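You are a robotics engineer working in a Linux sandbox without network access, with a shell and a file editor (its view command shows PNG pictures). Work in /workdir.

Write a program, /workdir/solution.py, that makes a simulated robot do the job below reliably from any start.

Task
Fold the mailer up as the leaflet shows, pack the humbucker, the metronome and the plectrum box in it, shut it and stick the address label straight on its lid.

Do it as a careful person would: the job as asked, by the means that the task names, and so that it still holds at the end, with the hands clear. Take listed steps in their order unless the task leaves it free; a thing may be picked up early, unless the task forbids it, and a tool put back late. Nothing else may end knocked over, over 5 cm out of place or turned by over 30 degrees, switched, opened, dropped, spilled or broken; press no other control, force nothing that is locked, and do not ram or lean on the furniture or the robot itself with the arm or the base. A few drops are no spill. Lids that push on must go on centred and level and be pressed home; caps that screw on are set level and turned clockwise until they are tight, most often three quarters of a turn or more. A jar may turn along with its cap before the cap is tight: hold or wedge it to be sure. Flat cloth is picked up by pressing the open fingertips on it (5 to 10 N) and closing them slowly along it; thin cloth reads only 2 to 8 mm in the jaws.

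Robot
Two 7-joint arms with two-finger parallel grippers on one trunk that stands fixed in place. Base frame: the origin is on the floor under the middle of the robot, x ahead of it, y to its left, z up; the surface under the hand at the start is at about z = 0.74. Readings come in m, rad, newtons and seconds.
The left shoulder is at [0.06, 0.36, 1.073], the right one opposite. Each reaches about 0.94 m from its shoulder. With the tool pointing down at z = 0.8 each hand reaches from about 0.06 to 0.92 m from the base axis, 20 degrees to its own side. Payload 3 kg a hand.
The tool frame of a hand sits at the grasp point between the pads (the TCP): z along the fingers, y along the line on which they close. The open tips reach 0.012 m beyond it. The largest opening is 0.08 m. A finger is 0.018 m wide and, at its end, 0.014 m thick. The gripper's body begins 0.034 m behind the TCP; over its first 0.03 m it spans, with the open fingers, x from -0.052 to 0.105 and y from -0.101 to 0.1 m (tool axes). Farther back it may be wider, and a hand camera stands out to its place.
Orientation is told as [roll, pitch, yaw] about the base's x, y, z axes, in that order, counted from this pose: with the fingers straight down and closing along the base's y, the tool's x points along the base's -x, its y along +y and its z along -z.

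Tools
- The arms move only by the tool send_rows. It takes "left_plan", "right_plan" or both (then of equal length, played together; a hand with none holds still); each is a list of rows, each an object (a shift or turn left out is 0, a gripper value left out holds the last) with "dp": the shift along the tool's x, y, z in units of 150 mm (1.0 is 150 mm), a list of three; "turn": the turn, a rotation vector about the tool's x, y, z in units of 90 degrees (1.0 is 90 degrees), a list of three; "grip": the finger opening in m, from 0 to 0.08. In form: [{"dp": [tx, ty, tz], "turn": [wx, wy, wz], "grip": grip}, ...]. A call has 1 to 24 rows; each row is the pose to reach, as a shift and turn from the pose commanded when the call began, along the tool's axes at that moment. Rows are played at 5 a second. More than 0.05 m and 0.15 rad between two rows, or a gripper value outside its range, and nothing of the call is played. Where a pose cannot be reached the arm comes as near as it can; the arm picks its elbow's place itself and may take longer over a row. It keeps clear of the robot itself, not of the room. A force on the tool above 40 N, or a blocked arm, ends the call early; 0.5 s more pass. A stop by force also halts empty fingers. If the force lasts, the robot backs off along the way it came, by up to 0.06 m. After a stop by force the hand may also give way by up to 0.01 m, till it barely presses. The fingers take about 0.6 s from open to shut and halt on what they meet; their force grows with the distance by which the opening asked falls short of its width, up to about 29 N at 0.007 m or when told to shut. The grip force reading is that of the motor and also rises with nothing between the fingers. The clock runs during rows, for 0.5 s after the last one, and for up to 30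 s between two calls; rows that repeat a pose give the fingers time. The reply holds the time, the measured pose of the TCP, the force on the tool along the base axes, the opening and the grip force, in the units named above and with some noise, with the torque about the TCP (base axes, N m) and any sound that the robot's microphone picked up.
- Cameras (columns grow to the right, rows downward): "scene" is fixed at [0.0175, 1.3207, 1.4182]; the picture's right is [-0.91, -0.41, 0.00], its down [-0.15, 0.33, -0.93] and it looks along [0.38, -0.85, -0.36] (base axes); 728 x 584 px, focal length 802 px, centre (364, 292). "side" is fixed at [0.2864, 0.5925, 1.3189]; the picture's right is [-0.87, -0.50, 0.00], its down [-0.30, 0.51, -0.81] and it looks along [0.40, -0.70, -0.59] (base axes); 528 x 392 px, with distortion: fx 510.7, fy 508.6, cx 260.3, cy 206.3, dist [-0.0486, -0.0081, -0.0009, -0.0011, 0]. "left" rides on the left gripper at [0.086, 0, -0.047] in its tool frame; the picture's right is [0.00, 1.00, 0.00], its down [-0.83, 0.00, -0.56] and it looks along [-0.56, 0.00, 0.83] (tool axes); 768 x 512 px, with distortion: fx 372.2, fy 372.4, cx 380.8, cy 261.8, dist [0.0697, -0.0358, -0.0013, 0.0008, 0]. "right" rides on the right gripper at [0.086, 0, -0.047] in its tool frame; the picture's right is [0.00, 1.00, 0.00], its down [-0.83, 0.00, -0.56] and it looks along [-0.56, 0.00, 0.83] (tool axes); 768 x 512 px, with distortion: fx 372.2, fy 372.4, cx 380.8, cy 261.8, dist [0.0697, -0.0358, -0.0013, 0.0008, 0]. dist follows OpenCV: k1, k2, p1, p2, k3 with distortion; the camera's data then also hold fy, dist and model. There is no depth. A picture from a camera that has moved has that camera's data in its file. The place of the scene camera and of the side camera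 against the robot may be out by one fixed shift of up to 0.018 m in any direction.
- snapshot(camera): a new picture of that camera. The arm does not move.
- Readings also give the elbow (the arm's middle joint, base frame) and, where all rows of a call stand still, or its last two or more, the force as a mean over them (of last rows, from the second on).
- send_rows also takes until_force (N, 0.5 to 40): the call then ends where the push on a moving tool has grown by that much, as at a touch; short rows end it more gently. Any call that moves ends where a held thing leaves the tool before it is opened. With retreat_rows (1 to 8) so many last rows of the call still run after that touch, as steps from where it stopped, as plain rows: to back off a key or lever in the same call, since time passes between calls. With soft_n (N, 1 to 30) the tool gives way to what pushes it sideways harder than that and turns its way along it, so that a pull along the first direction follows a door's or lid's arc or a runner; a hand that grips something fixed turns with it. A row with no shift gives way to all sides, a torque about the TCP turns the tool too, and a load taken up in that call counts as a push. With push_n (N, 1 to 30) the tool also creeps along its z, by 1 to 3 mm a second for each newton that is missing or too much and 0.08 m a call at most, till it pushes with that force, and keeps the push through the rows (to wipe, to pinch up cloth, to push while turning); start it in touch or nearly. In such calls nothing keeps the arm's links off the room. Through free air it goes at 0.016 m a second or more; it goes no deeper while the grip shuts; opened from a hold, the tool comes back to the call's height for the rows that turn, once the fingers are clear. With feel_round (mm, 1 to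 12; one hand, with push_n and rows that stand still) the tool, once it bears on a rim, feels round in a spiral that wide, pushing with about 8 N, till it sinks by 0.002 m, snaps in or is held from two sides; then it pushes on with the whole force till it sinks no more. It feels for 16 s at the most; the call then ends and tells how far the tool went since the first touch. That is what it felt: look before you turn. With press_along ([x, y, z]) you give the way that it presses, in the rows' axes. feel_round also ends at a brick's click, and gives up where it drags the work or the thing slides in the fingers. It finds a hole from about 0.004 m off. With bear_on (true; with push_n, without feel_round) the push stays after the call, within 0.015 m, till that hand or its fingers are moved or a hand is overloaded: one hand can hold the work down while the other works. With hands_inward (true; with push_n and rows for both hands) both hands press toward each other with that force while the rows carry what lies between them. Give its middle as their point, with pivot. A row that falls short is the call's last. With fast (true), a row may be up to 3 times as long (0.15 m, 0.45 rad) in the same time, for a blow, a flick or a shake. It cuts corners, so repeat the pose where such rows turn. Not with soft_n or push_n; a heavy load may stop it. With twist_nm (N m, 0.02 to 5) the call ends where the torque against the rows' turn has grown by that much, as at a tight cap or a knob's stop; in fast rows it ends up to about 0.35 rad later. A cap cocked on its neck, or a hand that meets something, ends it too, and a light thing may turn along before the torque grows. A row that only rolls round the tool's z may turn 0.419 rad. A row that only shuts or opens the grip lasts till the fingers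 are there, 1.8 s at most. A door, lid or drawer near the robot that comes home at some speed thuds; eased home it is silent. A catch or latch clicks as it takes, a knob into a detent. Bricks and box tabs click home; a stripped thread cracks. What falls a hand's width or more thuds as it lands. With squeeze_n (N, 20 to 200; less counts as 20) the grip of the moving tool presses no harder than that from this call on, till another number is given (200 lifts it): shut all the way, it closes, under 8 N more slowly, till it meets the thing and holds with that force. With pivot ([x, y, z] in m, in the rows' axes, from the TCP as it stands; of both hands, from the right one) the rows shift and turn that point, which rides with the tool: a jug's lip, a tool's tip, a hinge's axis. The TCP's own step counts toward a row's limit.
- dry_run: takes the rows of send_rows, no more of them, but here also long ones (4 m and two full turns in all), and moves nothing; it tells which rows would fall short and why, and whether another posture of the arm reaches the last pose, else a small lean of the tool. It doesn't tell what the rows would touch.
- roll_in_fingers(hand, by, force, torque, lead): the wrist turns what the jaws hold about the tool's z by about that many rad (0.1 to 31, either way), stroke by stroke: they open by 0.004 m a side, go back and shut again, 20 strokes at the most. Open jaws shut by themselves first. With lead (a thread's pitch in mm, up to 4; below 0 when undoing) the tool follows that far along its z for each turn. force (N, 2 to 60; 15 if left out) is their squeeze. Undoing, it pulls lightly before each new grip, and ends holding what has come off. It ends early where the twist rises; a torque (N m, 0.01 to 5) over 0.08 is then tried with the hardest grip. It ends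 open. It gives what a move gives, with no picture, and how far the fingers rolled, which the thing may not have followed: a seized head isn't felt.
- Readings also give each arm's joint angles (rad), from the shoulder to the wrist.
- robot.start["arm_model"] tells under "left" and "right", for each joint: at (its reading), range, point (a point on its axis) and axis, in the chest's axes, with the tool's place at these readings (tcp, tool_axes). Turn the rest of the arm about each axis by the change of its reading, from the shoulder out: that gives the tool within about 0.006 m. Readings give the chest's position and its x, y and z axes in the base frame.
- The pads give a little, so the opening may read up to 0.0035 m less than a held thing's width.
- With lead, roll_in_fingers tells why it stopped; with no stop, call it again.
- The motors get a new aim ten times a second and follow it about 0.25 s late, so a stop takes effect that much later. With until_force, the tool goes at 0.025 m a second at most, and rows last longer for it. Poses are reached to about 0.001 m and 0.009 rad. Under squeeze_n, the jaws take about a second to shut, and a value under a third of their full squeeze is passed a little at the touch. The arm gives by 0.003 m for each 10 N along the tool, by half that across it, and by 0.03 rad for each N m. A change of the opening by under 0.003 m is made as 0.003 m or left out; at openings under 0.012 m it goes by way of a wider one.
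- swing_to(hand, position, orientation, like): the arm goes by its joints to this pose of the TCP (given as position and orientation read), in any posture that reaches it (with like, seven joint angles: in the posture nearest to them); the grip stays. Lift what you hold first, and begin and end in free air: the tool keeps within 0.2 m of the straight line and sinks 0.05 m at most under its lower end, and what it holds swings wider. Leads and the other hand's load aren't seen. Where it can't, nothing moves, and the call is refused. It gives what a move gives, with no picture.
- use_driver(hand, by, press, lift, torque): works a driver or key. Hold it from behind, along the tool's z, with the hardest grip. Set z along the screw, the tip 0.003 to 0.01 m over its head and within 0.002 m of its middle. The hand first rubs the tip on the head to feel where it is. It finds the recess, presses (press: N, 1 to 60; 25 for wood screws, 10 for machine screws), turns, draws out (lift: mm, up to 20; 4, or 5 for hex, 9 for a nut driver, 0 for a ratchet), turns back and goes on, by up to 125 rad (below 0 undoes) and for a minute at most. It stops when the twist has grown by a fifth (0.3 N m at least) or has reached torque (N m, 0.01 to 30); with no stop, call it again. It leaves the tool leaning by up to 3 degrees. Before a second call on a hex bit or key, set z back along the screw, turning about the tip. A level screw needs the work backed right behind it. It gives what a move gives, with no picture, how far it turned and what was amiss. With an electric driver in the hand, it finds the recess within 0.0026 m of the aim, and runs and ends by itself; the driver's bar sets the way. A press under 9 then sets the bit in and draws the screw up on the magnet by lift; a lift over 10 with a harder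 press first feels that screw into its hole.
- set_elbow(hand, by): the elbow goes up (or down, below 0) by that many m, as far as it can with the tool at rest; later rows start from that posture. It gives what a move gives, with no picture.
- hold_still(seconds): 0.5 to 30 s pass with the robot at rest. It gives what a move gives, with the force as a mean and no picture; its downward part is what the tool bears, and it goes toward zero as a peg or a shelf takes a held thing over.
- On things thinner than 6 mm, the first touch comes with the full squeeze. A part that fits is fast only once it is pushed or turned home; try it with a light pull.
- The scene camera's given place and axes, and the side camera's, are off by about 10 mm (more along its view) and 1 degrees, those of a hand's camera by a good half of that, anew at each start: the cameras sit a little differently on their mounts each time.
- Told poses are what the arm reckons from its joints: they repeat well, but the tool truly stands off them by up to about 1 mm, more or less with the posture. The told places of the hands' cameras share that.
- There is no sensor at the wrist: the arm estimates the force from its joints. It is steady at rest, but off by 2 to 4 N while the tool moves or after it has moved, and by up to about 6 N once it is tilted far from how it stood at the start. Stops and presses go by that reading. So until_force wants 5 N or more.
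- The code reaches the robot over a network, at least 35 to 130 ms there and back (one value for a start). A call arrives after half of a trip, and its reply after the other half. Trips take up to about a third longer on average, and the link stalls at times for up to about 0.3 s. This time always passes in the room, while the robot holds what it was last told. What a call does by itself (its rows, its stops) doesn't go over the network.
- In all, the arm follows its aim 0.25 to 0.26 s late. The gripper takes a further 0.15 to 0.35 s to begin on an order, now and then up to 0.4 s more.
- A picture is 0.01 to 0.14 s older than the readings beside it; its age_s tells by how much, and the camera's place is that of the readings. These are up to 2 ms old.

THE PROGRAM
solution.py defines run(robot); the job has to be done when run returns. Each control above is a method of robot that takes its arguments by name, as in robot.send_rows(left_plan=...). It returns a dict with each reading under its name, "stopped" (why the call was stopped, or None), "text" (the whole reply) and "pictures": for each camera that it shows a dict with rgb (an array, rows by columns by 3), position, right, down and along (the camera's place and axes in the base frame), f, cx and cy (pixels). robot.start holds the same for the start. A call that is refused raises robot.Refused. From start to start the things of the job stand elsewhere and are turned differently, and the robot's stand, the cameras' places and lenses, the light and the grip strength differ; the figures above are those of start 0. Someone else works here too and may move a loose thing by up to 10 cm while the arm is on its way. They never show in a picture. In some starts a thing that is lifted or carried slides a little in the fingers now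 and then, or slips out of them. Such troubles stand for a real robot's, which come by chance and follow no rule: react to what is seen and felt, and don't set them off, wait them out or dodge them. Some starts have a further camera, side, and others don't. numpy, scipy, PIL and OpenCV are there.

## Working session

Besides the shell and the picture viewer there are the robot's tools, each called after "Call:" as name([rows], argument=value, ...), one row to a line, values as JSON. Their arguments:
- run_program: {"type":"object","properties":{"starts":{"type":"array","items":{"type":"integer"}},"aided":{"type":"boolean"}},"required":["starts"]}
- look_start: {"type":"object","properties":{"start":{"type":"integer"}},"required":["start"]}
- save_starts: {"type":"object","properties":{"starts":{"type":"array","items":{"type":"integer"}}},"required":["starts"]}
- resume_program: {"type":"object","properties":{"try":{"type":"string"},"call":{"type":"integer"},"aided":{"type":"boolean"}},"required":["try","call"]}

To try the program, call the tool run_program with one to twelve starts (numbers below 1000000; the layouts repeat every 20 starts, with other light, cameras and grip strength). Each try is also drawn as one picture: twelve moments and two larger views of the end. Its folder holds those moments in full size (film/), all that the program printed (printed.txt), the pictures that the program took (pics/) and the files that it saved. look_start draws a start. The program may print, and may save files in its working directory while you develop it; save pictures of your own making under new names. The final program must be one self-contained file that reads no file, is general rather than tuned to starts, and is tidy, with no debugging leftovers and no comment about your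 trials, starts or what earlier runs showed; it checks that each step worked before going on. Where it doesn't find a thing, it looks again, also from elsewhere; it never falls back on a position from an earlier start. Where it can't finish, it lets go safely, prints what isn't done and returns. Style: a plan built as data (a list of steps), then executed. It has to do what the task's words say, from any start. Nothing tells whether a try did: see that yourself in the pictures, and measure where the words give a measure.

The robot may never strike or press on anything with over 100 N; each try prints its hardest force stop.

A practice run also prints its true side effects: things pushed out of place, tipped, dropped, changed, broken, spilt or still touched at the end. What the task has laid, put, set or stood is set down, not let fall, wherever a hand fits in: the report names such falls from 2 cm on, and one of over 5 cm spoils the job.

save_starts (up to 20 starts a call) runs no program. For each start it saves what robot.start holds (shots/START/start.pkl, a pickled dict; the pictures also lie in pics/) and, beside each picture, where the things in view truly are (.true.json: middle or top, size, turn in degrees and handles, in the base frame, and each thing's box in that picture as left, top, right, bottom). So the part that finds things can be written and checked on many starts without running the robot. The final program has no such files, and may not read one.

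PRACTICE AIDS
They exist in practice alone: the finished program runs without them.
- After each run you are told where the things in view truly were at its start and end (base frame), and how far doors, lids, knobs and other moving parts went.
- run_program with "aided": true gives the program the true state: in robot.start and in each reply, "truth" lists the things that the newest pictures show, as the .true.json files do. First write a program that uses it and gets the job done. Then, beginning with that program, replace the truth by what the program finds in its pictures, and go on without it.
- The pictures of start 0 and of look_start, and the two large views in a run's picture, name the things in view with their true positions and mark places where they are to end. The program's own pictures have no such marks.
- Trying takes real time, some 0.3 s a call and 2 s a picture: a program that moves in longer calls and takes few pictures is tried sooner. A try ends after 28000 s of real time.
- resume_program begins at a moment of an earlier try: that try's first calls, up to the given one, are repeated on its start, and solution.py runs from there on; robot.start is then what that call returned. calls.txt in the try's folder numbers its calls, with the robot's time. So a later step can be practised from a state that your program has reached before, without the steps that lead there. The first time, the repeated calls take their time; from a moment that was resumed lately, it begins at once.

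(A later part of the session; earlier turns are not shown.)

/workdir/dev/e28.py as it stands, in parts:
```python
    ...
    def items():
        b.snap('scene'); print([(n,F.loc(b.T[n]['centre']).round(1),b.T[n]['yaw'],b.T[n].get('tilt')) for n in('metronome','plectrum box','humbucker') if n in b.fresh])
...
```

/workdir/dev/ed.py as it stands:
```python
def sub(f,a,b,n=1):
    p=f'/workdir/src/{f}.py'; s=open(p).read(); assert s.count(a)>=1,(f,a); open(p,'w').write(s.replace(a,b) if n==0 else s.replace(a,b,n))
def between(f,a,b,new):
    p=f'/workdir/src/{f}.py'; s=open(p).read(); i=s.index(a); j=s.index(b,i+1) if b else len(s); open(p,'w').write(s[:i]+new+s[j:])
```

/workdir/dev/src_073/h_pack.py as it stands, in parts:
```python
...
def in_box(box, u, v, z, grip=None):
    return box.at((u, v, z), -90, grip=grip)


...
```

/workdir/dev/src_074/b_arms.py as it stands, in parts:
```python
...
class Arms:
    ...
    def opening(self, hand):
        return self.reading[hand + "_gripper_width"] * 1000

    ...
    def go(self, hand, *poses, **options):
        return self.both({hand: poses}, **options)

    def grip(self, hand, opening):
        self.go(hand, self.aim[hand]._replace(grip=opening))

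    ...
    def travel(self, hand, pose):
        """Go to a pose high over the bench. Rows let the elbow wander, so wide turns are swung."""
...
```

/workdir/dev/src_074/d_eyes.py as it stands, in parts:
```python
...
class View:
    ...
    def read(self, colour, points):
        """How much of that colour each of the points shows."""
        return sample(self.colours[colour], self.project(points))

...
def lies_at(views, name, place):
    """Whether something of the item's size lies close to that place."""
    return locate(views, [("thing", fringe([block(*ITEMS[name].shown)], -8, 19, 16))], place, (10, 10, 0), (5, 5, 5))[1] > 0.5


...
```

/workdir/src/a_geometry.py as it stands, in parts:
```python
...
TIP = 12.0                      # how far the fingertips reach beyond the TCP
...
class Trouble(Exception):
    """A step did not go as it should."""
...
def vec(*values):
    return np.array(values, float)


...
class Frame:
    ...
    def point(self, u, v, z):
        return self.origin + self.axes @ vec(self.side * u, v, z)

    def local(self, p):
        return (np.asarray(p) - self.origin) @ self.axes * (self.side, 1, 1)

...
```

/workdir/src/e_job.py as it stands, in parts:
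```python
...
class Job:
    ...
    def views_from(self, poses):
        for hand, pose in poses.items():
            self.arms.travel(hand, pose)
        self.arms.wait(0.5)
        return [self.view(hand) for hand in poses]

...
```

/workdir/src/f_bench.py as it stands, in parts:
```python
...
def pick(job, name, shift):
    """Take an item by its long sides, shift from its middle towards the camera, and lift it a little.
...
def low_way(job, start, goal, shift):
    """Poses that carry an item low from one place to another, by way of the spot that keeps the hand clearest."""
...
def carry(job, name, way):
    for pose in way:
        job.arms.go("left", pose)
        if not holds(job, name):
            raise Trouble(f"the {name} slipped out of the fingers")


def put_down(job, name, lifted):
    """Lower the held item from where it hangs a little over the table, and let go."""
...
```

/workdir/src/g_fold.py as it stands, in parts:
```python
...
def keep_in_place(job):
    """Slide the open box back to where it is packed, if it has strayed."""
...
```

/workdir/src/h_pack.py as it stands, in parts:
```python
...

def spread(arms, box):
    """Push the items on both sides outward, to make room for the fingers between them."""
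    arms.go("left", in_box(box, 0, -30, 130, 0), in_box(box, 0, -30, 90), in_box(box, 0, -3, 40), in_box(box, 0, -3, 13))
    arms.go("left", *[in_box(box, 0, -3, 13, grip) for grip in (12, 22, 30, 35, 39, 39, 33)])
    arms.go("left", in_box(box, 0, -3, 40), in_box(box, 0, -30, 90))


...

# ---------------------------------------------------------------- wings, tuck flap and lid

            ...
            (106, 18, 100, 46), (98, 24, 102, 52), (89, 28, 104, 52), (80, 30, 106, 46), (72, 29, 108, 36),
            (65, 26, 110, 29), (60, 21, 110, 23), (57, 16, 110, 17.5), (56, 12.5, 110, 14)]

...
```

```bash
cd /workdir && cat src/g_fold.py
```

```text
# ---------------------------------------------------------------- front and back walls
# Card springs back to about 0.6 of its fold, so each crease is folded well past square and held there.

def bear(arms, hand, above, force, height, drag=(0, 0, 0)):
    """Keep pressing the mailer down; above gives the hand's pose at a height over its touch."""
    low = above(-5)._replace(p=above(-5).p + drag)
    arms.go(hand, above(height), above(4))
    arms.go(hand, above(0), low, step=3)
    arms.go(hand, low, low, low, push_n=force, bear_on=True, press_along=(-low.R[2]).tolist())


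def unbear(arms, hand, above, height):
    arms.go(hand, above(20))
    arms.wait(0.5)
    arms.sync(hand)
    arms.go(hand, above(height))


def in_box(box, u, v, z, grip=None):
    return box.at((u, v, z), -90, grip=grip)


def on_floor(box):
    return lambda z: box.at((-52, -4, CARD + z), -90, 22, 90, x=-9, grip=78)


def beside_lid(box, point):
    return box.at(point, -80, 55, 10, y=-40, grip=80)


def under_lid(box, angle, u=64):
    """One finger under the lid while lid and back wall stand at that angle."""
    return beside_lid(box, (u, *((51.5, HINGE) + 170 * unit(angle) + 13 * unit(angle - 90))))


def keep_at_edge(job):
    """Lay the blank out anew if it has strayed."""
    x, y, yaw = job.place - job.sites["front"]
    if abs(x) > 14 or abs(y) > 40 or abs(wrap(yaw)) > 8:
        lay_out_blank(job)


def raise_back_wall(job):
    """Tip the blank over the table's edge, get a finger under the lid, and lift it."""
    keep_at_edge(job)
    arms, box = job.arms, job.box()
    arm_length = 96 - (box.point(-50, 0, 0)[0] - job.edge)

    def lever(z):
        return box.at((-50, -96, CARD + z), -90, x=-9, grip=30)

    arms.both({"left": [lever(60), lever(4)], "right": [beside_lid(box, (140, 140, 170)), beside_lid(box, (108, 218, 130))]})
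    arms.go("left", lever(-arm_length * math.tan(math.radians(15)) - 1.5), step=2)
    arms.go("right", beside_lid(box, (108, 218, 34)), beside_lid(box, (62, 218, 34)), under_lid(box, 17))
    arms.go("left", lever(0), lever(3), lever(50))
    bear(arms, "left", on_floor(box), 28, 55, (-2, 0, 0))
    arms.go("right", *[under_lid(box, a) for a in (28, 37, 46, 54, 63, 72, 50, 35, 22)],
            under_lid(box, 22, 104), beside_lid(box, (150, 180, 170)))
    unbear(arms, "left", on_floor(box), 120)
    job.angles["back wall"] = 25


def behind_front_wall(box, angle, gap=0):
    """The fingertip that pushes the front wall to that angle: first under its edge, then on its face."""
    along_wall, normal = unit(angle), unit(angle - 90)
    out, z = HINGE * normal + (53 * along_wall + 14 * unit(242) if angle < 62 else 39 * along_wall)
    return at_front(box, (30, -51.5 - out - gap, HINGE + z))


def at_front(box, point):
    return box.at(point, 90, 28, -90, x=9, y=-47, grip=80)


def fold_front_wall(job):
    keep_at_edge(job)
    arms, box = job.arms, job.box()
    way_in = [at_front(box, point) for point in ((160, -90, 130), (85, -100, 90), (35, -118, 40))]
    way_in[0].p[0] = max(way_in[0].p[0], 380)
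    bear(arms, "left", on_floor(box), 28, 120)
    arms.swing("right", way_in[0], "lean back")
    arms.go("right", *way_in[1:], behind_front_wall(box, -4, 14),
            *[behind_front_wall(box, a) for a in np.linspace(-4, 143, 16)])
    arms.wait(10)
    arms.go("right", *[behind_front_wall(box, a) for a in (124, 105, 87, 68)], behind_front_wall(box, 68, 25), *way_in[::-1])
    arms.swing("right", station(box))
    unbear(arms, "left", on_floor(box), 120)
    job.angles.update({"front wall": 80, "floor": job.angles["back wall"]})     # the lid's weight rocks it back


def fold_back_wall(job):
    arms, box = job.arms, job.box()
    start = np.clip(job.angles["back wall"] - 14, 17, 76)

    def on_side_wall(z):
        return box.at((-201, 0, CARD + z), 180, 10, 180, x=9, grip=68)

    arms.swing("left", on_side_wall(130), "lean out")
    bear(arms, "left", on_side_wall, 30, 70)
    arms.go("right", beside_lid(box, (130, 180, 170)), under_lid(box, start, 104),
            *[under_lid(box, a) for a in np.linspace(start, 152, 16)])
    arms.wait(25)
    arms.go("right", *[under_lid(box, a) for a in np.linspace(143, 78, 8)], under_lid(box, 78, 104),
            beside_lid(box, (170, 130, 220)))
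    unbear(arms, "left", on_side_wall, 140)
    job.angles.update({"back wall": 82, "lid": 9})
    job.angles.pop("floor", 0)


def within_reach(job):
    return job.place[0] > 345


def push_away(job):
    """Push the mailer by its front wall, if it is too near the trunk for a hand to pinch that wall."""
    if not within_reach(job):
        here, there = (Frame(x, job.place[1], -90) for x in (job.place[0], 400))
        job.arms.travel("left", in_box(here, 0, -90, 190, 80))
        job.arms.go("left", in_box(here, 0, -90, 20))
        job.arms.go("left", in_box(there, 0, -68, 20), step=12)
        job.arms.go("left", in_box(there, 0, -90, 20), in_box(there, 0, -90, 190))
        job.place = vec(there.x, there.y, there.yaw)
        job.look()


# ---------------------------------------------------------------- ears and side walls

def on_front_wall(end, wall=90, grip=None, back=0, down=0, ahead=0):
    """The other hand pinching the front wall, which stands at that angle."""
    pose = end.at((-63, -51.5 - ahead, 32.4 - down), 180, 22, 180, grip=grip, back=back)
    return swivel(pose, end.point(0, -51.5, HINGE), end.axes[:, 0], 90 - wall)


def above_front_wall(end, grip):
    """The way down to the front wall, in front of the lid's reach."""
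    way = [on_front_wall(end, 90, grip, back, ahead=ahead) for back, ahead in ((90, 32), (38, 10), (12, 8))]
    return [raised(way[0], 60), *way]


def take_front_wall(arms, end):
    """Pinch the front wall, which stands it upright."""
    way = above_front_wall(end, 46)
    arms.swing(end.other, way[0], "lean out")
    arms.go(end.other, *way[1:], on_front_wall(end, 90, 34, 1, ahead=3), on_front_wall(end, 90, 20))
    arms.pinch(end.other, "the front wall")


def leave_front_wall(arms, end):
    arms.go(end.other, on_front_wall(end))
    arms.grip(end.other, 32)
    arms.go(end.other, *above_front_wall(end, 32)[::-1])
    arms.swing(end.other, station(end.seen_from(-end.side)))


def slide(job, side, site):
    """Slide the pinched mailer to a site; the free hand goes along above it."""
    start, job.place = job.box(side), job.sites[site]
    end = job.box(side)
    job.arms.both({end.other: [on_front_wall(start, down=-1), on_front_wall(end, down=-1), on_front_wall(end)],
                   end.hand: [job.arms.aim[end.hand], station(end)]}, step=15)
    return end


def fold_front_ear(arms, end):
    def behind(angle, gap=0, z=27):
        normal = unit(angle - 90)
        point = (95, -51.5) + 31 * unit(angle) + normal * (HINGE + gap + np.abs(normal) @ (7, 9))
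        return end.at((*point, z), -90, y=47, grip=80)

    arms.go(end.hand, behind(0, 8, 90), behind(0, 8), *map(behind, np.linspace(0, 148, 10)))
    arms.wait(3)
    arms.go(end.hand, behind(124), behind(99), behind(75), behind(75, 6, 90))


# By the ear's angle: the camera's bearing, the lean along u and against v, the opening, and the
# fingertip's place along the ear, up the wall and off the ear.
BACK_EAR = [(0, 0, 36, 0, 80, 40, 26, 14), (30, -15, 38, 14, 80, 38, 26, 12), (55, -50, 34, 27, 60, 37, 28, 10),
            (75, -78, 26, 29, 20, 36, 29, 8), (100, -90, 21, 28, 10, 36, 29, 8), (150, -90, 19, 29, 10, 36, 29, 10)]


def fold_back_ear(arms, end, wall):
    up, inward, outward = vec(0, *unit(wall)), vec(0, *unit(wall + 90)), vec(1, 0, 0)

    def behind(angle, shift=(0, 0, 0), back=0):
        camera, lean_u, lean_v, grip, out, height, off = blend(BACK_EAR, angle)
        c, s = unit(angle)
        point = (95, 51.5, HINGE) + (outward * c + inward * s) * out + up * height + (outward * s - inward * c) * off
        return end.at(point + shift, camera, math.hypot(lean_u, lean_v), bearing((lean_u, -lean_v)),
                      y=grip / 2 + 7, grip=grip, back=back)

    arms.swing(end.hand, behind(0, (35, 0, 90)))
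    arms.go(end.hand, behind(0, (35, 10, 0)), behind(0, (0, 10, 0)),
            *map(behind, (15, 30, 45, 63, 82, 100, 115, 130, 145)))
    arms.wait(6)
    arms.go(end.hand, behind(100), behind(85), behind(85, (15, 0, 0)), behind(85, (15, 0, 0), 70))
    arms.swing(end.hand, beside_end(end))


def beside_end(end):
    return end.at((200, -20, 130), -90, 10, grip=0)


def draw_back_wall(arms, end):
    """Folding the ear pushes the back wall out: draw it in again by dragging the ear's top edge."""
    def on_ear(wall, radius):
        return end.at((97, *((51.5, HINGE) + radius * unit(wall + 38))), -90, 15, -90, x=-9, grip=0)

    arms.go(end.hand, on_ear(74, 100), on_ear(74, 60))
    arms.go(end.hand, on_ear(74, 54), *[on_ear(wall, 53.5) for wall in (76, 80, 84, 88, 90)], step=3)
    arms.go(end.hand, on_ear(90, 62), on_ear(88, 100), beside_end(end))


# The way of the fingertip that rolls a side wall over: u, z, the hand's lean and its opening.
ROLL = [(209, 16, 26, 0), (198, 27, 32, 0), (182, 41, 39, 0), (165, 56, 45, 0), (147, 69, 48, 10),
        (130, 77, 50, 45), (116, 76, 50, 60), (100, 74, 50, 55), (84, 74, 47, 48), (71, 74, 45, 42),
        (62, 60, 25, 42), (63, 45, 10, 38), (70, 30, 0, 30), (80, 22, 0, 20)]
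TUCK_IN = [(72, 22), (68, 15), (76, 16), (80, 18), (84, 20), (88, 22), (91, 23)]
# Presses of the palm on the double wall: the palm's height, the opening and the lean.
PRESSES = [(51, 12), (49, 12), (47, 12), (56, 12), (56, 0), (53, 0, 3), (52, 12), (48, 12), (46, 12), (44, 12)]


def rolling(end, u, z, lean, grip):
    return end.at((u, np.interp(lean, (5, 25), (-20, -28)), z), -90, lean, y=grip / 2, grip=grip)


def astride(end, palm, grip, lean=0, out=0):
    """A finger on each side of the double wall, with the palm at that height."""
    pose = end.at((99.7 - max(grip, 9.7) / 2 + out, -20, palm - 46), -90, grip=grip)
    return swivel(pose, end.point(95, 0, 35), end.axes[:, 1], -end.side * lean)


def roll_side_wall(arms, end, first):
    """Tip the mailer to get a finger under the side wall, and roll that up, over and down."""
    heel, angle = (212, 6) if first else (100, 9)
    tipped = swivel(on_front_wall(end, 85), end.point(-heel, 0, 0), end.axes[:, 1], -end.side * angle)
    path = [rolling(end, *row) for row in ROLL]
    outside = rolling(end, ROLL[0][0] + 25, *ROLL[0][1:])
    arms.both({end.other: [tipped], end.hand: [raised(outside, 80)]})
    arms.go(end.hand, outside)
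    arms.both({end.other: [tipped, on_front_wall(end), on_front_wall(end, down=5)], end.hand: path[:2]}, step=8)
    for pose in path[2:]:
        arms.go(end.hand, pose, step=12)


def square_up(arms, end):
    """Stand the back wall upright, keep it so by clamping its ear, and stand the front wall upright."""
    far = end.seen_from(-end.side)
    arms.go(end.hand, astride(end, 63, 16), astride(end, 56, 16), step=3)
    leave_front_wall(arms, end)
    arms.go(end.other, beside_lid(far, (150, 150, 190)), under_lid(far, 62, 110), under_lid(far, 62, 40), under_lid(far, 76, 40))
    arms.go(end.other, under_lid(far, 100, 40), step=10)
    arms.go(end.hand, *[astride(end, 56, 0)] * 2, step=3)
    arms.go(end.hand, *[astride(end, 52, 0, 2)] * 2, step=3)
    arms.go(end.other, under_lid(far, 76, 40), under_lid(far, 76, 110), station(far))
    take_front_wall(arms, end)
    arms.go(end.other, on_front_wall(end, 92), on_front_wall(end, 92, down=2))


def lock_end(job, end):
    """Roll the side wall over the ears and press it down until its tab clicks."""
    arms, first, clicks = job.arms, not job.locked, job.arms.clicks
    try:
        roll_side_wall(arms, end, first)
        if first and arms.clicks == clicks:
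            square_up(arms, end)
        elif arms.clicks == clicks:
            arms.go(end.hand, *[rolling(end, u, z, 0, 105 - u) for u, z in TUCK_IN], step=3)
            arms.go(end.hand, astride(end, 69, 11), astride(end, 55, 11), step=3)
        for press in PRESSES:
            if arms.clicks == clicks:
                arms.go(end.hand, *[astride(end, *press)] * 3, step=3)
    finally:
        job.angles.update(zip(side_wall(end.hand), (52, 38, 70)))
        if arms.clicks > clicks:
            job.locked.update(side_wall(end.hand))
            job.angles.update(dict.fromkeys(["front wall", "back wall", *ears(end.hand), *job.locked], 90))
    arms.go(end.hand, astride(end, 60, 12), astride(end, 60, 30, out=8), astride(end, 115, 30, out=8),
            astride(end, 160, 30, out=60))
    arms.swing(end.hand, station(end))


def fold_end(job, side):
    """Fold in both ears of one end and lock its side wall over them."""
    arms = job.arms
    take_front_wall(arms, job.box(side))
    end = slide(job, side, job.box(side).hand)
    arms.go(end.other, on_front_wall(end, down=5))
    if end.hand + " back ear" not in job.angles:
        fold_front_ear(arms, end)
        fold_back_ear(arms, end, min(job.angles["back wall"], 87))
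        job.angles.update(dict.fromkeys(ears(end.hand), 84))
        if not job.locked:
            draw_back_wall(arms, end)
    lock_end(job, end)
    if all(hand + " inner wall" in job.locked for hand in HANDS):
        end = slide(job, side, "packing")
    leave_front_wall(arms, end)


def keep_in_place(job):
    """Slide the open box back to where it is packed, if it has strayed."""
    x, y, yaw = job.place - job.sites["packing"]
    if math.hypot(x, y) > 30 or abs(wrap(yaw)) > 8:
        take_front_wall(job.arms, job.box())
        leave_front_wall(job.arms, slide(job, 1, "packing"))
        job.look()


def ears(hand):
    return [f"{hand} {part} ear" for part in ("front", "back")]


def side_wall(hand):
    return [f"{hand} {part}" for part in ("outer wall", "wall top", "inner wall")]
```

```bash
cd /workdir && cat src/i_label.py src/j_plan.py src/x_dev.py build.sh pq.sh tr.sh; ls; ls sim dev | head -150
```

```text
# ---------------------------------------------------------------- the label

GRIPPED = -31                   # where along the label's free edge the fingers take it
STICK_AT = (17, 0)              # where the leaflet shows the label on the lid


def on_label(label, bend, angle, grip=0, gap=0, back=0, pitch=None):
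    """The lower pad under the label's free part, which rises at that angle from its bend (v, z).

    The hand also leans in sideways, which keeps the wrist away from the shoulder.
    """
    edge = (GRIPPED, *(bend + 20 * unit(180 - angle) - (gap, 0)))
    pose = label.at(edge, 0, 90 - (pitch or angle), -90, y=grip / 2, back=back - 12, grip=grip)
    return swivel(pose, label.point(*edge), pose.R[:, 1], 30)


def beside_feeder(feeder, height, grip):
    pose = on_label(feeder, (0, height), 90, grip)
    return pose._replace(p=vec(max(pose.p[0], 500), pose.p[1] + 60, pose.p[2]))


def sight_label(job):
    job.arms.swing("right", beside_feeder(Frame(*job.label), 170, 80), "lean in")
    for height, reach in ((170, 130), (270, 200)):
        job.arms.go("right", beside_feeder(Frame(*job.label), height, 80))
        job.arms.wait(0.5)
        place = find_feeder([job.view("right")], job.label, (reach, reach, 45))
        if place is not None:
            job.label = place
            return Frame(*place)
    raise Trouble("the label is not in sight")


def peel_label(job):
    """Bend the label's free part up with one pad, pinch it, and roll the label off the feeder."""
    arms, feeder = job.arms, sight_label(job)

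    def bent(angle, grip=80, gap=0, back=0):    # any steeper than 72, and the open upper finger would meet the feeder
        return on_label(feeder, (-10, FEEDER_TOP - 0.5), angle, grip, gap, back, max(angle, 72))

    arms.go("right", beside_feeder(feeder, 130, 80), bent(-20, 80, 5, 35), bent(-20, 80, 5))
    arms.go("right", *map(bent, np.linspace(0, 72, 10)), step=4)
    arms.go("right", *[bent(np.interp(grip, (0, 50), (90, 72)), grip) for grip in (*range(75, 10, -5), 0, 0, 0, 0)])
    rolled = [swivel(bent(90, 0), feeder.point(-13, 0, FEEDER_TOP), feeder.axes[:, 1], angle) for angle in range(2, 22, 2)]
    arms.go("right", *rolled, raised(rolled[-1], 8), step=2.5)
    arms.go("right", on_label(feeder, (15, FEEDER_TOP + 50), 90), step=5)
    arms.go("right", beside_feeder(feeder, 170, 0))


def label_in_hand(job, spot):
    """Where the label lies that the right hand holds with its far part flat on the lid."""
    job.arms.wait(0.5)
    solid = prism(oblong(-40, 40, -10, 30), TOP, TOP + 0.5)
    place, share = fit([job.view("right")], lambda place: [placed(solid, *place)], (spot.x, spot.y, spot.yaw),
                       (10, 10, 15), "white", "not white", (45, 24, 12, 6, 4))
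    if share < 0.3:
        raise Trouble("the label is not in the fingers")
    return place


def lay_label(job):
    """Lay the label's far part flat on the lid, press it on with the upper finger, and draw the lower one away."""
    arms, box = job.arms, job.box()
    target = spot = Frame(*box.point(*STICK_AT, 0)[:2], box.yaw)

    def laying(slope, pitch, grip=0):
        return on_label(spot, (30, TOP + 1) + 40 * unit(180 - slope), pitch, grip)

    arms.travel("left", job.box(-1).at((380, 0, 280), 0, grip=80))
    arms.go("right", raised(laying(45, 90), 90))
    for last in (False, False, True):
        way = [raised(laying(45, 45), 25), *[laying(slope, 90 - slope) for slope in range(45, -1, -5)]]
        arms.go("right", *way, step=6)
        x, y, yaw = label_in_hand(job, spot) - (spot.x, spot.y, spot.yaw)
        spot_wanted = Frame(*(target.origin - spin(-yaw) @ (x, y, 0))[:2], target.yaw - yaw)
        if last or abs(spot_wanted.yaw - spot.yaw) < 2.5 and np.linalg.norm(spot_wanted.origin - spot.origin) < 6:
            break
        arms.go("right", *way[::-1], step=6)
        spot = spot_wanted
    arms.go("right", *[laying(0, 90, grip) for grip in (4, 8, 12, 16, 20, 20)])
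    arms.go("right", *[laying(0, pitch, 20) for pitch in (92, 94, 96, 98, 100, 102, 104, 106, 106, 106)])
    pressed = arms.aim["right"]
    arms.go("right", *[Pose(pressed.p + pressed.R[:, 1] * (grip - 20) / 2, pressed.R, grip) for grip in range(24, 60, 4)])
    arms.go("right", raised(arms.aim["right"], 20), step=4)
    arms.go("right", raised(arms.aim["right"], 110))


def find_label_on_lid(job):
    views = job.views_from({"right": in_box(job.box(), 17, 20, 210, 80)})
    return find_label(views, job.place, (60, 30, 45), TOP)


def press_label(job):
    """Dab the whole label down with the shut fingertips, and see that it lies straight."""
    arms, place = job.arms, find_label_on_lid(job)
    if place is None:
        raise Trouble("the label is not on the lid")
    label = Frame(*place)
    arms.go("right", in_box(label, 0, 20, TOP + 60, 0))
    for v in (20, 0, -20):
        for u in (0, -26, 26):
            arms.go("right", in_box(label, u, v, TOP + 12), in_box(label, u, v, TOP + 2))
            arms.go("right", in_box(label, u, v, TOP - 5), step=2, until_force=9)
            arms.go("right", in_box(label, u, v, TOP + 12))
    place = find_label_on_lid(job)
    job.labelled = place is not None and abs(wrap(place[2] - job.place[2], 180)) < 5
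    arms.go("right", station(job.box()))


def stick_label(job):
    peel_label(job)
    lay_label(job)


# ---------------------------------------------------------------- the plan

# What the step is for, how it is done, the creases that it changes, and how to tell that it worked.
Step = namedtuple("Step", "aim action arguments creases done")


def stands(crease, angle):
    return lambda job: job.angles.get(crease, 0) >= angle


PLAN = [
    Step("find the things", survey, (), None, lambda job: bool(job.sites)),
    Step("make room", make_room, (), None, room_is_made),
    Step("lay out the blank", lay_out_blank, (), None, blank_is_laid_out),
    Step("raise the back wall", raise_back_wall, (), ["back wall"], stands("back wall", 22)),
    Step("fold the front wall", fold_front_wall, (), ["floor", "front wall"], stands("front wall", 68)),
    Step("fold the back wall", fold_back_wall, (), ["back wall"], stands("back wall", 70)),
    Step("bring the mailer within reach", push_away, (), None, within_reach),
    Step("fold and lock the left end", fold_end, (-1,), side_wall("left"), lambda job: "left inner wall" in job.locked),
    Step("fold and lock the right end", fold_end, (1,), side_wall("right"), lambda job: "right inner wall" in job.locked),
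    *[Step("pack the " + name, pack, (name, u), ["lid"], partial(is_packed, name=name, u=u))
      for name, u in (("metronome", -41), ("plectrum box", 41), ("humbucker", 0))],
    Step("fold the lid's left wing", fold_wing, (-1,), ["lid", "left lid wing"], stands("left lid wing", 70)),
    Step("fold the lid's right wing", fold_wing, (1,), ["lid", "right lid wing"], stands("right lid wing", 70)),
    Step("crease the tuck flap", crease_tuck_flap, (), ["lid", "tuck flap"], stands("tuck flap", 16)),
    Step("fold the tuck flap", fold_tuck_flap, (), ["lid", "tuck flap"], stands("tuck flap", 38)),
    Step("shut the lid", shut_lid, (), ["lid", "tuck flap"], stands("lid", 84)),
    Step("lay the label on the lid", stick_label, (), None, lambda job: find_label_on_lid(job) is not None),
    Step("press the label on straight", press_label, (), None, lambda job: job.labelled),
]


def carry_out(job, step):
    """Try a step up to three times. Tells whether it worked."""
    for _ in range(3):
        try:
            step.action(job, *step.arguments)
        except Trouble as trouble:
            print(f"Trouble while trying to {step.aim}: {trouble}")
            job.back_off()
        if step.creases is not None:
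            job.look(*step.creases)
        if step.done(job):
            return True
    return False


def run(robot):
    job, steps = Job(robot), list(PLAN)
    try:
        while steps and carry_out(job, steps[0]):
            del steps[0]
    except Trouble as trouble:
        print("Giving up:", trouble)
    print("Not done: " + ", ".join(step.aim for step in steps) if steps else "The mailer is packed, shut and labelled.")

# ================= development hooks
import pickle, time, os, traceback
np.set_printoptions(precision=1, suppress=True, linewidth=200)
CANDIDATES = [("063_start1", 10), ("063_start5", 5)]   # (folder, step)
RESUME = None
LAST = 99
TRUTH = {}; CALLS = [0]; LOG = []
_call = Arms.call
def call(self, control, **a):
    CALLS[0] += 1
    reply = _call(self, control, **a)
    for t in reply.get("truth") or []: TRUTH[t["name"]] = t
    note = reply["stopped"] or ""
    if "click" in reply["text"] or "thud" in reply["text"]: note += " " + re.search(r"heard.*", reply["text"]).group(0)
    if "out of reach" in reply["text"]: note += " " + " / ".join(l for l in reply["text"].split("\n") if "reach" in l)[:400]
    who = "/".join(f.name for f in traceback.extract_stack()[:-1] if f.name not in ("_run_module_as_main", "_run_code", "both", "go", "run", "carry_out", "<module>", "<lambda>"))[-60:]
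    if note and "as much as" not in note: print(f"   [{CALLS[0]}] {who}: {note}")
    r = self.reading
    with open("trace.txt", "a") as f:
        f.write(f"{CALLS[0]} {control} {who} t={r['time']} " + " ".join(f"{h[0].upper()} p{vec(*r[h+'_position'])*1000} F{vec(*r[h+'_ft_force'])} w{r[h+'_gripper_width']*1000:.1f} q{np.round(r[h+'_joint angles'],2).tolist()}" for h in HANDS) + f" {note}\n")
    return reply
Arms.call = call
def tp(name):
    t = TRUTH.get(name); return None if t is None else vec(t["centre"][0]*1000, t["centre"][1]*1000, t.get("yaw", 0))
short = lambda k: "".join(w[0] for w in k.split())
def report(job):
    if job.place is None: return
    m = tp("mailer"); s = f"   mailer {job.place}" + (f" err {job.place - m}" if m is not None else "")
    s += " " + " ".join(f"{short(k)}{v:.0f}/{TRUTH.get('mailer ' + k, {}).get('now', float('nan')):.0f}" for k, v in job.angles.items())
    print(s + " | " + " ".join(f"{short(k[7:])}/{t['now']:.0f}" for k, t in TRUTH.items() if k[:7] == "mailer " and k[7:] not in job.angles and t.get("now", 0) > 3))
def report_items(job):
    print("   " + " ".join(f"{k[:4]} {p} true {tp(k)}" for k, p in [*job.items.items(), ("address label", job.label)]))
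_label_in_hand = label_in_hand
def label_in_hand(job, spot):
    try: out = _label_in_hand(job, spot); print("   label in hand", out, "meant", vec(spot.x, spot.y, spot.yaw)); return out
    finally: print("   true label", {k: v for k, v in TRUTH.get("address label", {}).items() if k in ("centre", "yaw", "tilt", "foot_top_z")})
_find_label_on_lid = find_label_on_lid
def find_label_on_lid(job):
    out = _find_label_on_lid(job); print("   label on lid", out, {k: v for k, v in TRUTH.get("address label", {}).items() if k in ("centre", "yaw", "tilt", "foot_top_z")}); return out
_fit_mailer = fit_mailer
def fit_mailer(*a):
    out = _fit_mailer(*a); print(f"   share {out[2]:.2f}") if out[2] < .86 else 0; return out
_carry_out = carry_out
def carry_out(job, step):
    i = next(i for i, s in enumerate(PLAN) if s is step)
    if RESUME and i < RESUME[1] or i > LAST: return i <= LAST
    if RESUME and i == RESUME[1]:
        state, CALLS[0] = pickle.load(open(f"/workdir/runs/{RESUME[0]}/state{i}.pkl", "rb"))
        for k, v in state.items():
            if k == "cameras": v = {h: Camera.__new__(Camera) for h in v}; [v[h].__dict__.update(state[k][h]) for h in v]
            if k in ("room", "bulky") and v is not None: v = Room(v)
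            setattr(job, k, v)
        CALLS[0] += 1
    state = {k: v for k, v in job.__dict__.items() if k != "arms"}
    state.update(cameras={h: c.__dict__ for h, c in job.cameras.items()}, room=job.room and job.room.blocked, bulky=job.bulky and job.bulky.blocked)
    pickle.dump((state, CALLS[0]), open(f"state{i}.pkl", "wb"))
    print(f"== {i} {step.aim} (call {CALLS[0]}, t {job.arms.reading['time']:.0f})")
    try:
        return _carry_out(job, step)
    finally:
        report(job)
        if step.action in (survey, make_room, pack, stick_label, press_label): report_items(job)
        if step.action is survey: print("   edge", job.edge, job.sites, [c.error for c in job.cameras.values()])
_run = run
def run(robot):
    global RESUME
    if robot.start["time"] > 1:
        def off(c):
            n = pickle.load(open(f"/workdir/runs/{c[0]}/state{c[1]}.pkl", "rb"))[1]
            line = next(l for l in open(f"/workdir/runs/{c[0]}/trace.txt") if l.startswith(f"{n} "))
            return abs(float(re.search(r"t=([\d.]+)", line).group(1)) - robot.start["time"])
        RESUME = min(CANDIDATES, key=off); print("resuming", RESUME, off(RESUME))
        model = pickle.load(open("/workdir/shots/1/start.pkl", "rb"))["arm_model"]
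        fresh = robot.hold_still(seconds=0.5); robot.start.update(fresh, arm_model=model)
    try: _run(robot)
    except Exception: print(traceback.format_exc())
    print(" " * 3000)
#!/bin/bash
# build.sh [dev files...] : concatenates the sources (and dev files) into solution.py
cd /workdir; cat src/[a-j]_*.py "$@" > solution.py; python3 -c "import ast;ast.parse(open('solution.py').read())"
#!/bin/bash
# compact print of a run's folders
for d in runs/$1*; do echo "--- $d"; grep -v '^ *$' $d/printed.txt | grep -v '^   share' | sed -E 's/; the commanded pose is now the measured one//; s/\(the readings are from after the stop\)//; s/the force on the tool passed its limit at //; s/ (lfe|lbe|rfe|rbe|low|lwt|liw|row|rwt|riw)90\/(8[5-9]|9[0-5])//g' | cut -c1-${2:-170}; done
#!/bin/bash
# tr.sh run from to [q]: trace lines
sed -n "$2,$3p" runs/$1/trace.txt | grep -v 'snapshot' | sed 's/  */ /g; s/\[ /[/g; s/send_rows //; s/ (the readings.*//; s/stopped in/STOP/' | if [ -z "$4" ]; then sed 's/ q\[[^]]*\]//g'; else cat; fi | cut -c1-260
build.sh
dev
dump.py
last.sh
mk_exp.sh
pics
pq.sh
pr.sh
runs
shots
sim
solution.py
src
start0
tr.sh
v
dev:
_exp.py
base.py
camutil.py
click_exp.py
clr.py
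col.py
e1.py
e10.py
e11.py
e12.py
e13.py
e14.py
e15.py
e16.py
e17.py
e18.py
e19.py
e2.py
e20.py
e21.py
e22.py
e23.py
e24.py
e25.py
e26.py
e27.py
e28.py
e29.py
e3.py
e30.py
e31.py
e32.py
e33.py
e34.py
e35.py
e36.py
e37.py
e4.py
e5.py
e6.py
e7.py
e8.py
e9.py
ed.py
elb.py
geomfit.py
lay.py
lay2.py
maps.py
mont.py
p1.py
p2.py
p3.py
p4.py
p5.py
p6.py
pv.py
r1.py
remap.py
roll_old.py
src_063
src_066
src_067
src_073
src_074
steps.py
sw.py

sim:
k1.py
k10.py
k2.py
k3.py
k4.py
k5.py
k6.py
k7.py
k8.py
k9.py
kin.py
kp.py
lab.py
layouts.pkl
lsim.py
plan20.py
t0.py
t1.py
t10.py
t11.py
t12.py
t13.py
t14.py
t15.py
t16.py
t17.py
t2.py
t3.py
t4.py
t5.py
t6.py
t7.py
t8.py
t9.py
whole.py
```

```bash
cd /workdir && cp -r src dev/src_075 && python3 - <<'E'
exec(open('dev/ed.py').read())
between('h_pack','def spread(arms, box):','# ---------------------------------------------------------------- wings', '''def down_into(box, u, z):
    """The way down into the box. Higher up, the hand keeps forward of the lid, which leans in."""
    return [in_box(box, u, -30, 79), in_box(box, u, -12, 74), in_box(box, u, -11, 62), in_box(box, u, -6, z)]


def spread(arms, box):
    """Push the items on both sides outward with the shut fingertips, to make room for the fingers between them."""
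    way = down_into(box, 0, 14)
    arms.go("left", in_box(box, 0, -30, 130, 0), *way)
    arms.go("left", *[in_box(box, u, -5, 14) for u in (-23, -23, 21, 21, 0)], step=3)
    arms.go("left", *way[::-1], in_box(box, 0, -30, 130))


def pack(job, name, u):
    """Carry an item low to the mailer, lift it over the side wall and set it down at u."""
    keep_in_place(job)
    arms, box = job.arms, job.box()
    arms.travel("left", in_box(box, -200, -30, 200))
    if abs(u) < 20:
        spread(arms, box)
    arms.go("left", in_box(box, -260, -30, 200), step=45)
    pick(job, name, 8)
    *above, inside = down_into(box, u, 12.2)
    way = low_way(job, job.items[name], vec(*box.point(-240, -22, 0)[:2], box.yaw + 90), 8)
    way += [in_box(box, -170, -30, 36), in_box(box, -150, -30, 79), *above[:2]]
    carry(job, name, way[1:])
    arms.go("left", above[2], inside, step=5, until_force=8)
    if box.local(arms.aim["left"].p)[2] > TIP + 22:
        arms.go("left", *way[::-1])
        put_down(job, name, way[0])
        raise Trouble(f"the {name} does not go in")
    arms.grip("left", arms.opening("left") + 5)
    arms.go("left", in_box(box, u, -7, 26), step=5)
    arms.go("left", *above[::-1], in_box(box, 0, -50, 170, 80))


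def is_packed(job, name, u):
    box = job.box()
    place = vec(*box.point(u, 2, 0)[:2], box.yaw + 90)
    if lies_at(job.views_from({"left": in_box(box, 0, -50, 170, 80)}), name, place):
        job.items[name] = place
    return job.items[name] is place


''')
sub('h_pack','(56, 12.5, 110, 14)]','(56, 14, 110, 16)]')
sub('j_plan','(("metronome", -41), ("plectrum box", 41), ("humbucker", 0))','(("humbucker", -41), ("metronome", 41), ("plectrum box", -1))')
E
cat dev/ed.py; sed -n 1,60p src/h_pack.py; ./pq.sh 075_start115 | head -40; cat sim/kin.py
```

```text
def sub(f,a,b,n=1):
    p=f'/workdir/src/{f}.py'; s=open(p).read(); assert s.count(a)>=1,(f,a); open(p,'w').write(s.replace(a,b) if n==0 else s.replace(a,b,n))
def between(f,a,b,new):
    p=f'/workdir/src/{f}.py'; s=open(p).read(); i=s.index(a); j=s.index(b,i+1) if b else len(s); open(p,'w').write(s[:i]+new+s[j:])
# ---------------------------------------------------------------- packing

def down_into(box, u, z):
    """The way down into the box. Higher up, the hand keeps forward of the lid, which leans in."""
    return [in_box(box, u, -30, 79), in_box(box, u, -12, 74), in_box(box, u, -11, 62), in_box(box, u, -6, z)]


def spread(arms, box):
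    """Push the items on both sides outward with the shut fingertips, to make room for the fingers between them."""
    way = down_into(box, 0, 14)
    arms.go("left", in_box(box, 0, -30, 130, 0), *way)
    arms.go("left", *[in_box(box, u, -5, 14) for u in (-23, -23, 21, 21, 0)], step=3)
    arms.go("left", *way[::-1], in_box(box, 0, -30, 130))


def pack(job, name, u):
    """Carry an item low to the mailer, lift it over the side wall and set it down at u."""
    keep_in_place(job)
    arms, box = job.arms, job.box()
    arms.travel("left", in_box(box, -200, -30, 200))
    if abs(u) < 20:
        spread(arms, box)
    arms.go("left", in_box(box, -260, -30, 200), step=45)
    pick(job, name, 8)
    *above, inside = down_into(box, u, 12.2)
    way = low_way(job, job.items[name], vec(*box.point(-240, -22, 0)[:2], box.yaw + 90), 8)
    way += [in_box(box, -170, -30, 36), in_box(box, -150, -30, 79), *above[:2]]
    carry(job, name, way[1:])
    arms.go("left", above[2], inside, step=5, until_force=8)
    if box.local(arms.aim["left"].p)[2] > TIP + 22:
        arms.go("left", *way[::-1])
        put_down(job, name, way[0])
        raise Trouble(f"the {name} does not go in")
    arms.grip("left", arms.opening("left") + 5)
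    arms.go("left", in_box(box, u, -7, 26), step=5)
    arms.go("left", *above[::-1], in_box(box, 0, -50, 170, 80))


def is_packed(job, name, u):
    box = job.box()
    place = vec(*box.point(u, 2, 0)[:2], box.yaw + 90)
    if lies_at(job.views_from({"left": in_box(box, 0, -50, 170, 80)}), name, place):
        job.items[name] = place
    return job.items[name] is place


# ---------------------------------------------------------------- wings, tuck flap and lid

# The way of the front finger's pad round a wing's crease: u, its distance ahead of the lid, its height, the opening.
WING_WAY = [(150, -34, 105, 24), (118, -30, 100, 24), (118, -14, 100, 24), (117, -2, 100, 28), (113, 9, 100, 36),
            (106, 18, 100, 46), (98, 24, 102, 52), (89, 28, 104, 52), (80, 30, 106, 46), (72, 29, 108, 36),
            (65, 26, 110, 29), (60, 21, 110, 23), (57, 16, 110, 17.5), (56, 14, 110, 16)]


def fold_wing(job, side):
    """One hand holds the box by its front wall; the other leads the wing round and squeezes it against the lid."""
    arms, end = job.arms, job.box(side)
    hold = Frame(*end.point(60, 0, 0)[:2], end.yaw, side)
    way = [end.at((u, 51.5 - ahead, z), 180, 74, y=-grip / 2, grip=grip) for u, ahead, z, grip in WING_WAY]
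    outside = end.at((200, 30, 190), 180, 74, grip=24)
--- runs/075_start115
== 0 find the things (call 0, t 0)
   mailer [451.5 -63.8 152.1] err [-0.5  0.2  0.1]  | 
   humb [450.8 239.8  61.4] true [451. 239.  61.] metr [569.2 291.  -44.9] true [569. 291. -45.] plec [353.4 322.2  43.6] true [353. 323.  44.] addr [ 421.1 -348.2 -102.6
   edge 249.5 {'front': array([324.5,  40. , -90. ]), 'left': array([510.,  10., -90.]), 'right': array([455., 170., -90.]), 'packing': array([475.,  70., -90.])} [array(
== 1 make room (call 41, t 43)
   mailer [451.5 -63.8 152.1] err [-0.5  0.2  0.1]  | 
   humb [421.  379.7  59.6] true [420. 379.  60.] metr [569.3 360.6  37.1] true [570. 361.  37.] plec [353.4 322.2  43.6] true [353. 323.  44.] addr [ 421.1 -348.2 -102.6
== 2 lay out the blank (call 77, t 95)
   mailer [324.5  39.3 270.3] err [  0.5   0.3 360.3]  | 
== 3 raise the back wall (call 139, t 217)
   mailer [319.3  39.6 270.9] err [  0.3  -0.4 359.9] bw24/23 | 
== 4 fold the front wall (call 159, t 250)
   [166] fold_front_wall: stopped in row 6 (right hand): the arm was blocked (arm near the robot's body)
Trouble while trying to fold the front wall: stopped in row 6 (right hand): the arm was blocked (arm near the robot's body)
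   [170] back_off:  right hand out of reach, approached as far as the arm can: row 4 (row 4: the arm would meet the robot's body; short by 0.014 m and 0.0 rad)
   mailer [323.4  39.2 271.8] err [ -3.6   0.2 359.8] f23/nan fw80/80 bw23/22 | 
== 5 fold the back wall (call 211, t 340)
   mailer [322.8  39.  271.1] err [ -0.2  -0.  360.1] bw82/82 fw79/80 l9/9 | 
== 6 bring the mailer within reach (call 234, t 402)
   mailer [400.8  38.7 -90.1] err [ 0.8 -0.3 -0.1] bw78/77 fw80/80 l7/8 | 
== 7 fold and lock the left end (call 247, t 422)
   [305] fold_end/lock_end:  heard: click
   mailer [510.    9.7 -90. ] err [1.  0.7 0. ] bw88/88 fw94/90 l5/6 | 
== 8 fold and lock the right end (call 320, t 551)
   [359] fold_end/lock_end:  heard: click
   mailer [475.2  69.3 -90.3] err [ 0.2 -0.7 -0.3] bw90/89 fw93/90 l5/5 | 
== 9 pack the metronome (call 375, t 649)
   mailer [476.2  69.5 -90.5] err [ 0.2 -0.5  0.5] l5/5 bw89/89 fw93/90 | 
   humb [421.  379.7  59.6] true [420. 379.  60.] metr [480.1 110.5  -0.5] true [481. 110.   0.] plec [353.4 322.2  43.6] true [353. 323.  44.] addr [ 421.1 -348.2 -102.6
== 10 pack the plectrum box (call 414, t 699)
   mailer [477.   69.4 -90.1] err [-0.  -0.6 -0.1] l5/6 bw89/89 fw94/90 | 
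   humb [421.  379.7  59.6] true [420. 379.  60.] metr [480.1 110.5  -0.5] true [481. 109.   0.] plec [480.4  28.3  -0.1] true [480.  28.  -1.] addr [ 421.1 -348.2 -102.6
== 11 pack the humbucker (call 451, t 747)
   mailer [480.8  69.3 -90.1] err [ 0.8 -0.7 -0.1] l5/6 bw89/89 fw93/90 | 
   humb [484.3  69.2  -0.1] true [479.  69. 180.] metr [480.1 110.5  -0.5] true [485. 128.  -2.] plec [480.4  28.3  -0.1] true [484.  11.   1.] addr [ 421.1 -348.2 -102.6
== 12 fold the lid's left wing (call 492, t 810)
   mailer [482.4  68.3 -90.4] err [ 0.4 -0.7 -0.4] l5/5 llw94/96 bw90/89 fw93/90 | 
== 13 fold the lid's right wing (call 522, t 866)
   mailer [482.   68.  -90.7] err [-0.  -1.  -0.7] l4/6 rlw92/96 llw95/96 bw90/89 fw93/90 lwt90/84 | 
import pickle, numpy as np
from scipy.spatial.transform import Rotation as Rot
_st=pickle.load(open('/workdir/shots/1/start.pkl','rb')); CHEST=np.array([0,0,1.073])
M={h:{k:np.array(v,float) for k,v in _st['arm_model'][h].items()} for h in('left','right')}
def rod(w):
    a=np.linalg.norm(w)
    if a<1e-12: return np.eye(3)
    k=w/a; K=np.array([[0,-k[2],k[1]],[k[2],0,-k[0]],[-k[1],k[0],0]]); return np.eye(3)+np.sin(a)*K+(1-np.cos(a))*K@K
def fk(h,q):
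    m=M[h]; R=np.eye(3); t=CHEST.copy(); P=[];A=[]
    for i in range(7):
        p=R@m['point'][i]+t; a=R@m['axis'][i]; a=a/np.linalg.norm(a); P.append(p);A.append(a)
        Q=rod(a*(q[i]-m['at'][i])); R=Q@R; t=Q@(t-p)+p
    return R@m['tcp']+t,R@m['tool_axes'].T,np.array(P),np.array(A)
def jac(h,q):
    p,R,P,A=fk(h,q); return p,R,np.vstack([np.cross(A,p-P).T,A.T])
def ik(h,q,p,R,n=12):
    q=np.array(q,float); lo,hi=M[h]['range'].T
    for _ in range(n):
        p0,R0,J=jac(h,q); e=np.r_[p-p0,Rot.from_matrix(R@R0.T).as_rotvec()]
        if np.abs(e).max()<1e-4: break
        dq=J.T@np.linalg.solve(J@J.T+1e-4*np.eye(6),e); s=((q+dq<lo)|(q+dq>hi))
        if s.any(): J[:,s]=0; dq=J.T@np.linalg.solve(J@J.T+1e-4*np.eye(6),e)
        q=np.clip(q+dq*min(1,.3/np.abs(dq).max()),lo,hi)
    return q,np.abs(e).max()
def balls(h,q):
    p,R,P,A=fk(h,q); z=R[:,2]; f=p-.1034*z; u=(P[3]-P[4]); u=A[4]*np.sign(A[4]@u); w=-A[5]; o=P[6]-P[5]; o-=z*(o@z)
    B=[('w',f-z*t,.046) for t in(.02,.06,.1,.145)]+[('l6',P[5]+w*t,.048) for t in(-.01,.0)]+[('l6',P[5]+o*.5,.048)]
    B+=[('bulge',P[5]-w*t,.05) for t in(.05,.08)]+[('bulge',P[5]-w*a+u*t,r) for a,t,r in((.09,.05,.04),(.085,.1,.037),(.06,.15,.04),(.02,.2,.055),(0,.25,.06),(0,.31,.06))]+[('elbow',P[3],.08)]
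    B+=[('hand',p+R@np.array([0,y,-.066]),.036) for y in(-.068,-.034,0,.034,.068)]+[('cam',p+R@np.array([.094,0,-.058]),.02)]
    return [b[0] for b in B],np.array([b[1] for b in B]),np.array([b[2] for b in B])
def apart(ql,qr,names=False):
    n,a,ra=balls('left',ql); _,b,rb=balls('right',qr); D=np.linalg.norm(a[:,None]-b[None],axis=2)-ra[:,None]-rb[None]; D[-6:,-6:]=1
    i,j=np.unravel_index(D.argmin(),D.shape); return (round(float(D.min()),3),n[i],n[j]) if names else D.min()
def nearest(h,like,p,R):
    like=np.array(like,float); q,e=ik(h,like,p,R,60)
    for _ in range(40):
        J=jac(h,q)[2]; N=np.eye(7)-np.linalg.pinv(J)@J; d=N@(like-q)
        if np.abs(d).max()<1e-3: break
        q,e=ik(h,q+.4*d,p,R)
    return q,e

def skel(ql,qr):
    out=[]
    for h,q in(('left',ql),('right',qr)):
        p,R,P,A=fk(h,q); z=R[:,2]; K=[P[3],P[4],p-.2104*z,p-.1034*z]
        out.append(np.vstack([np.linspace(a,b,6) for a,b in zip(K,K[1:])]))
    return np.linalg.norm(out[0][:,None]-out[1][None],axis=2).min()
```

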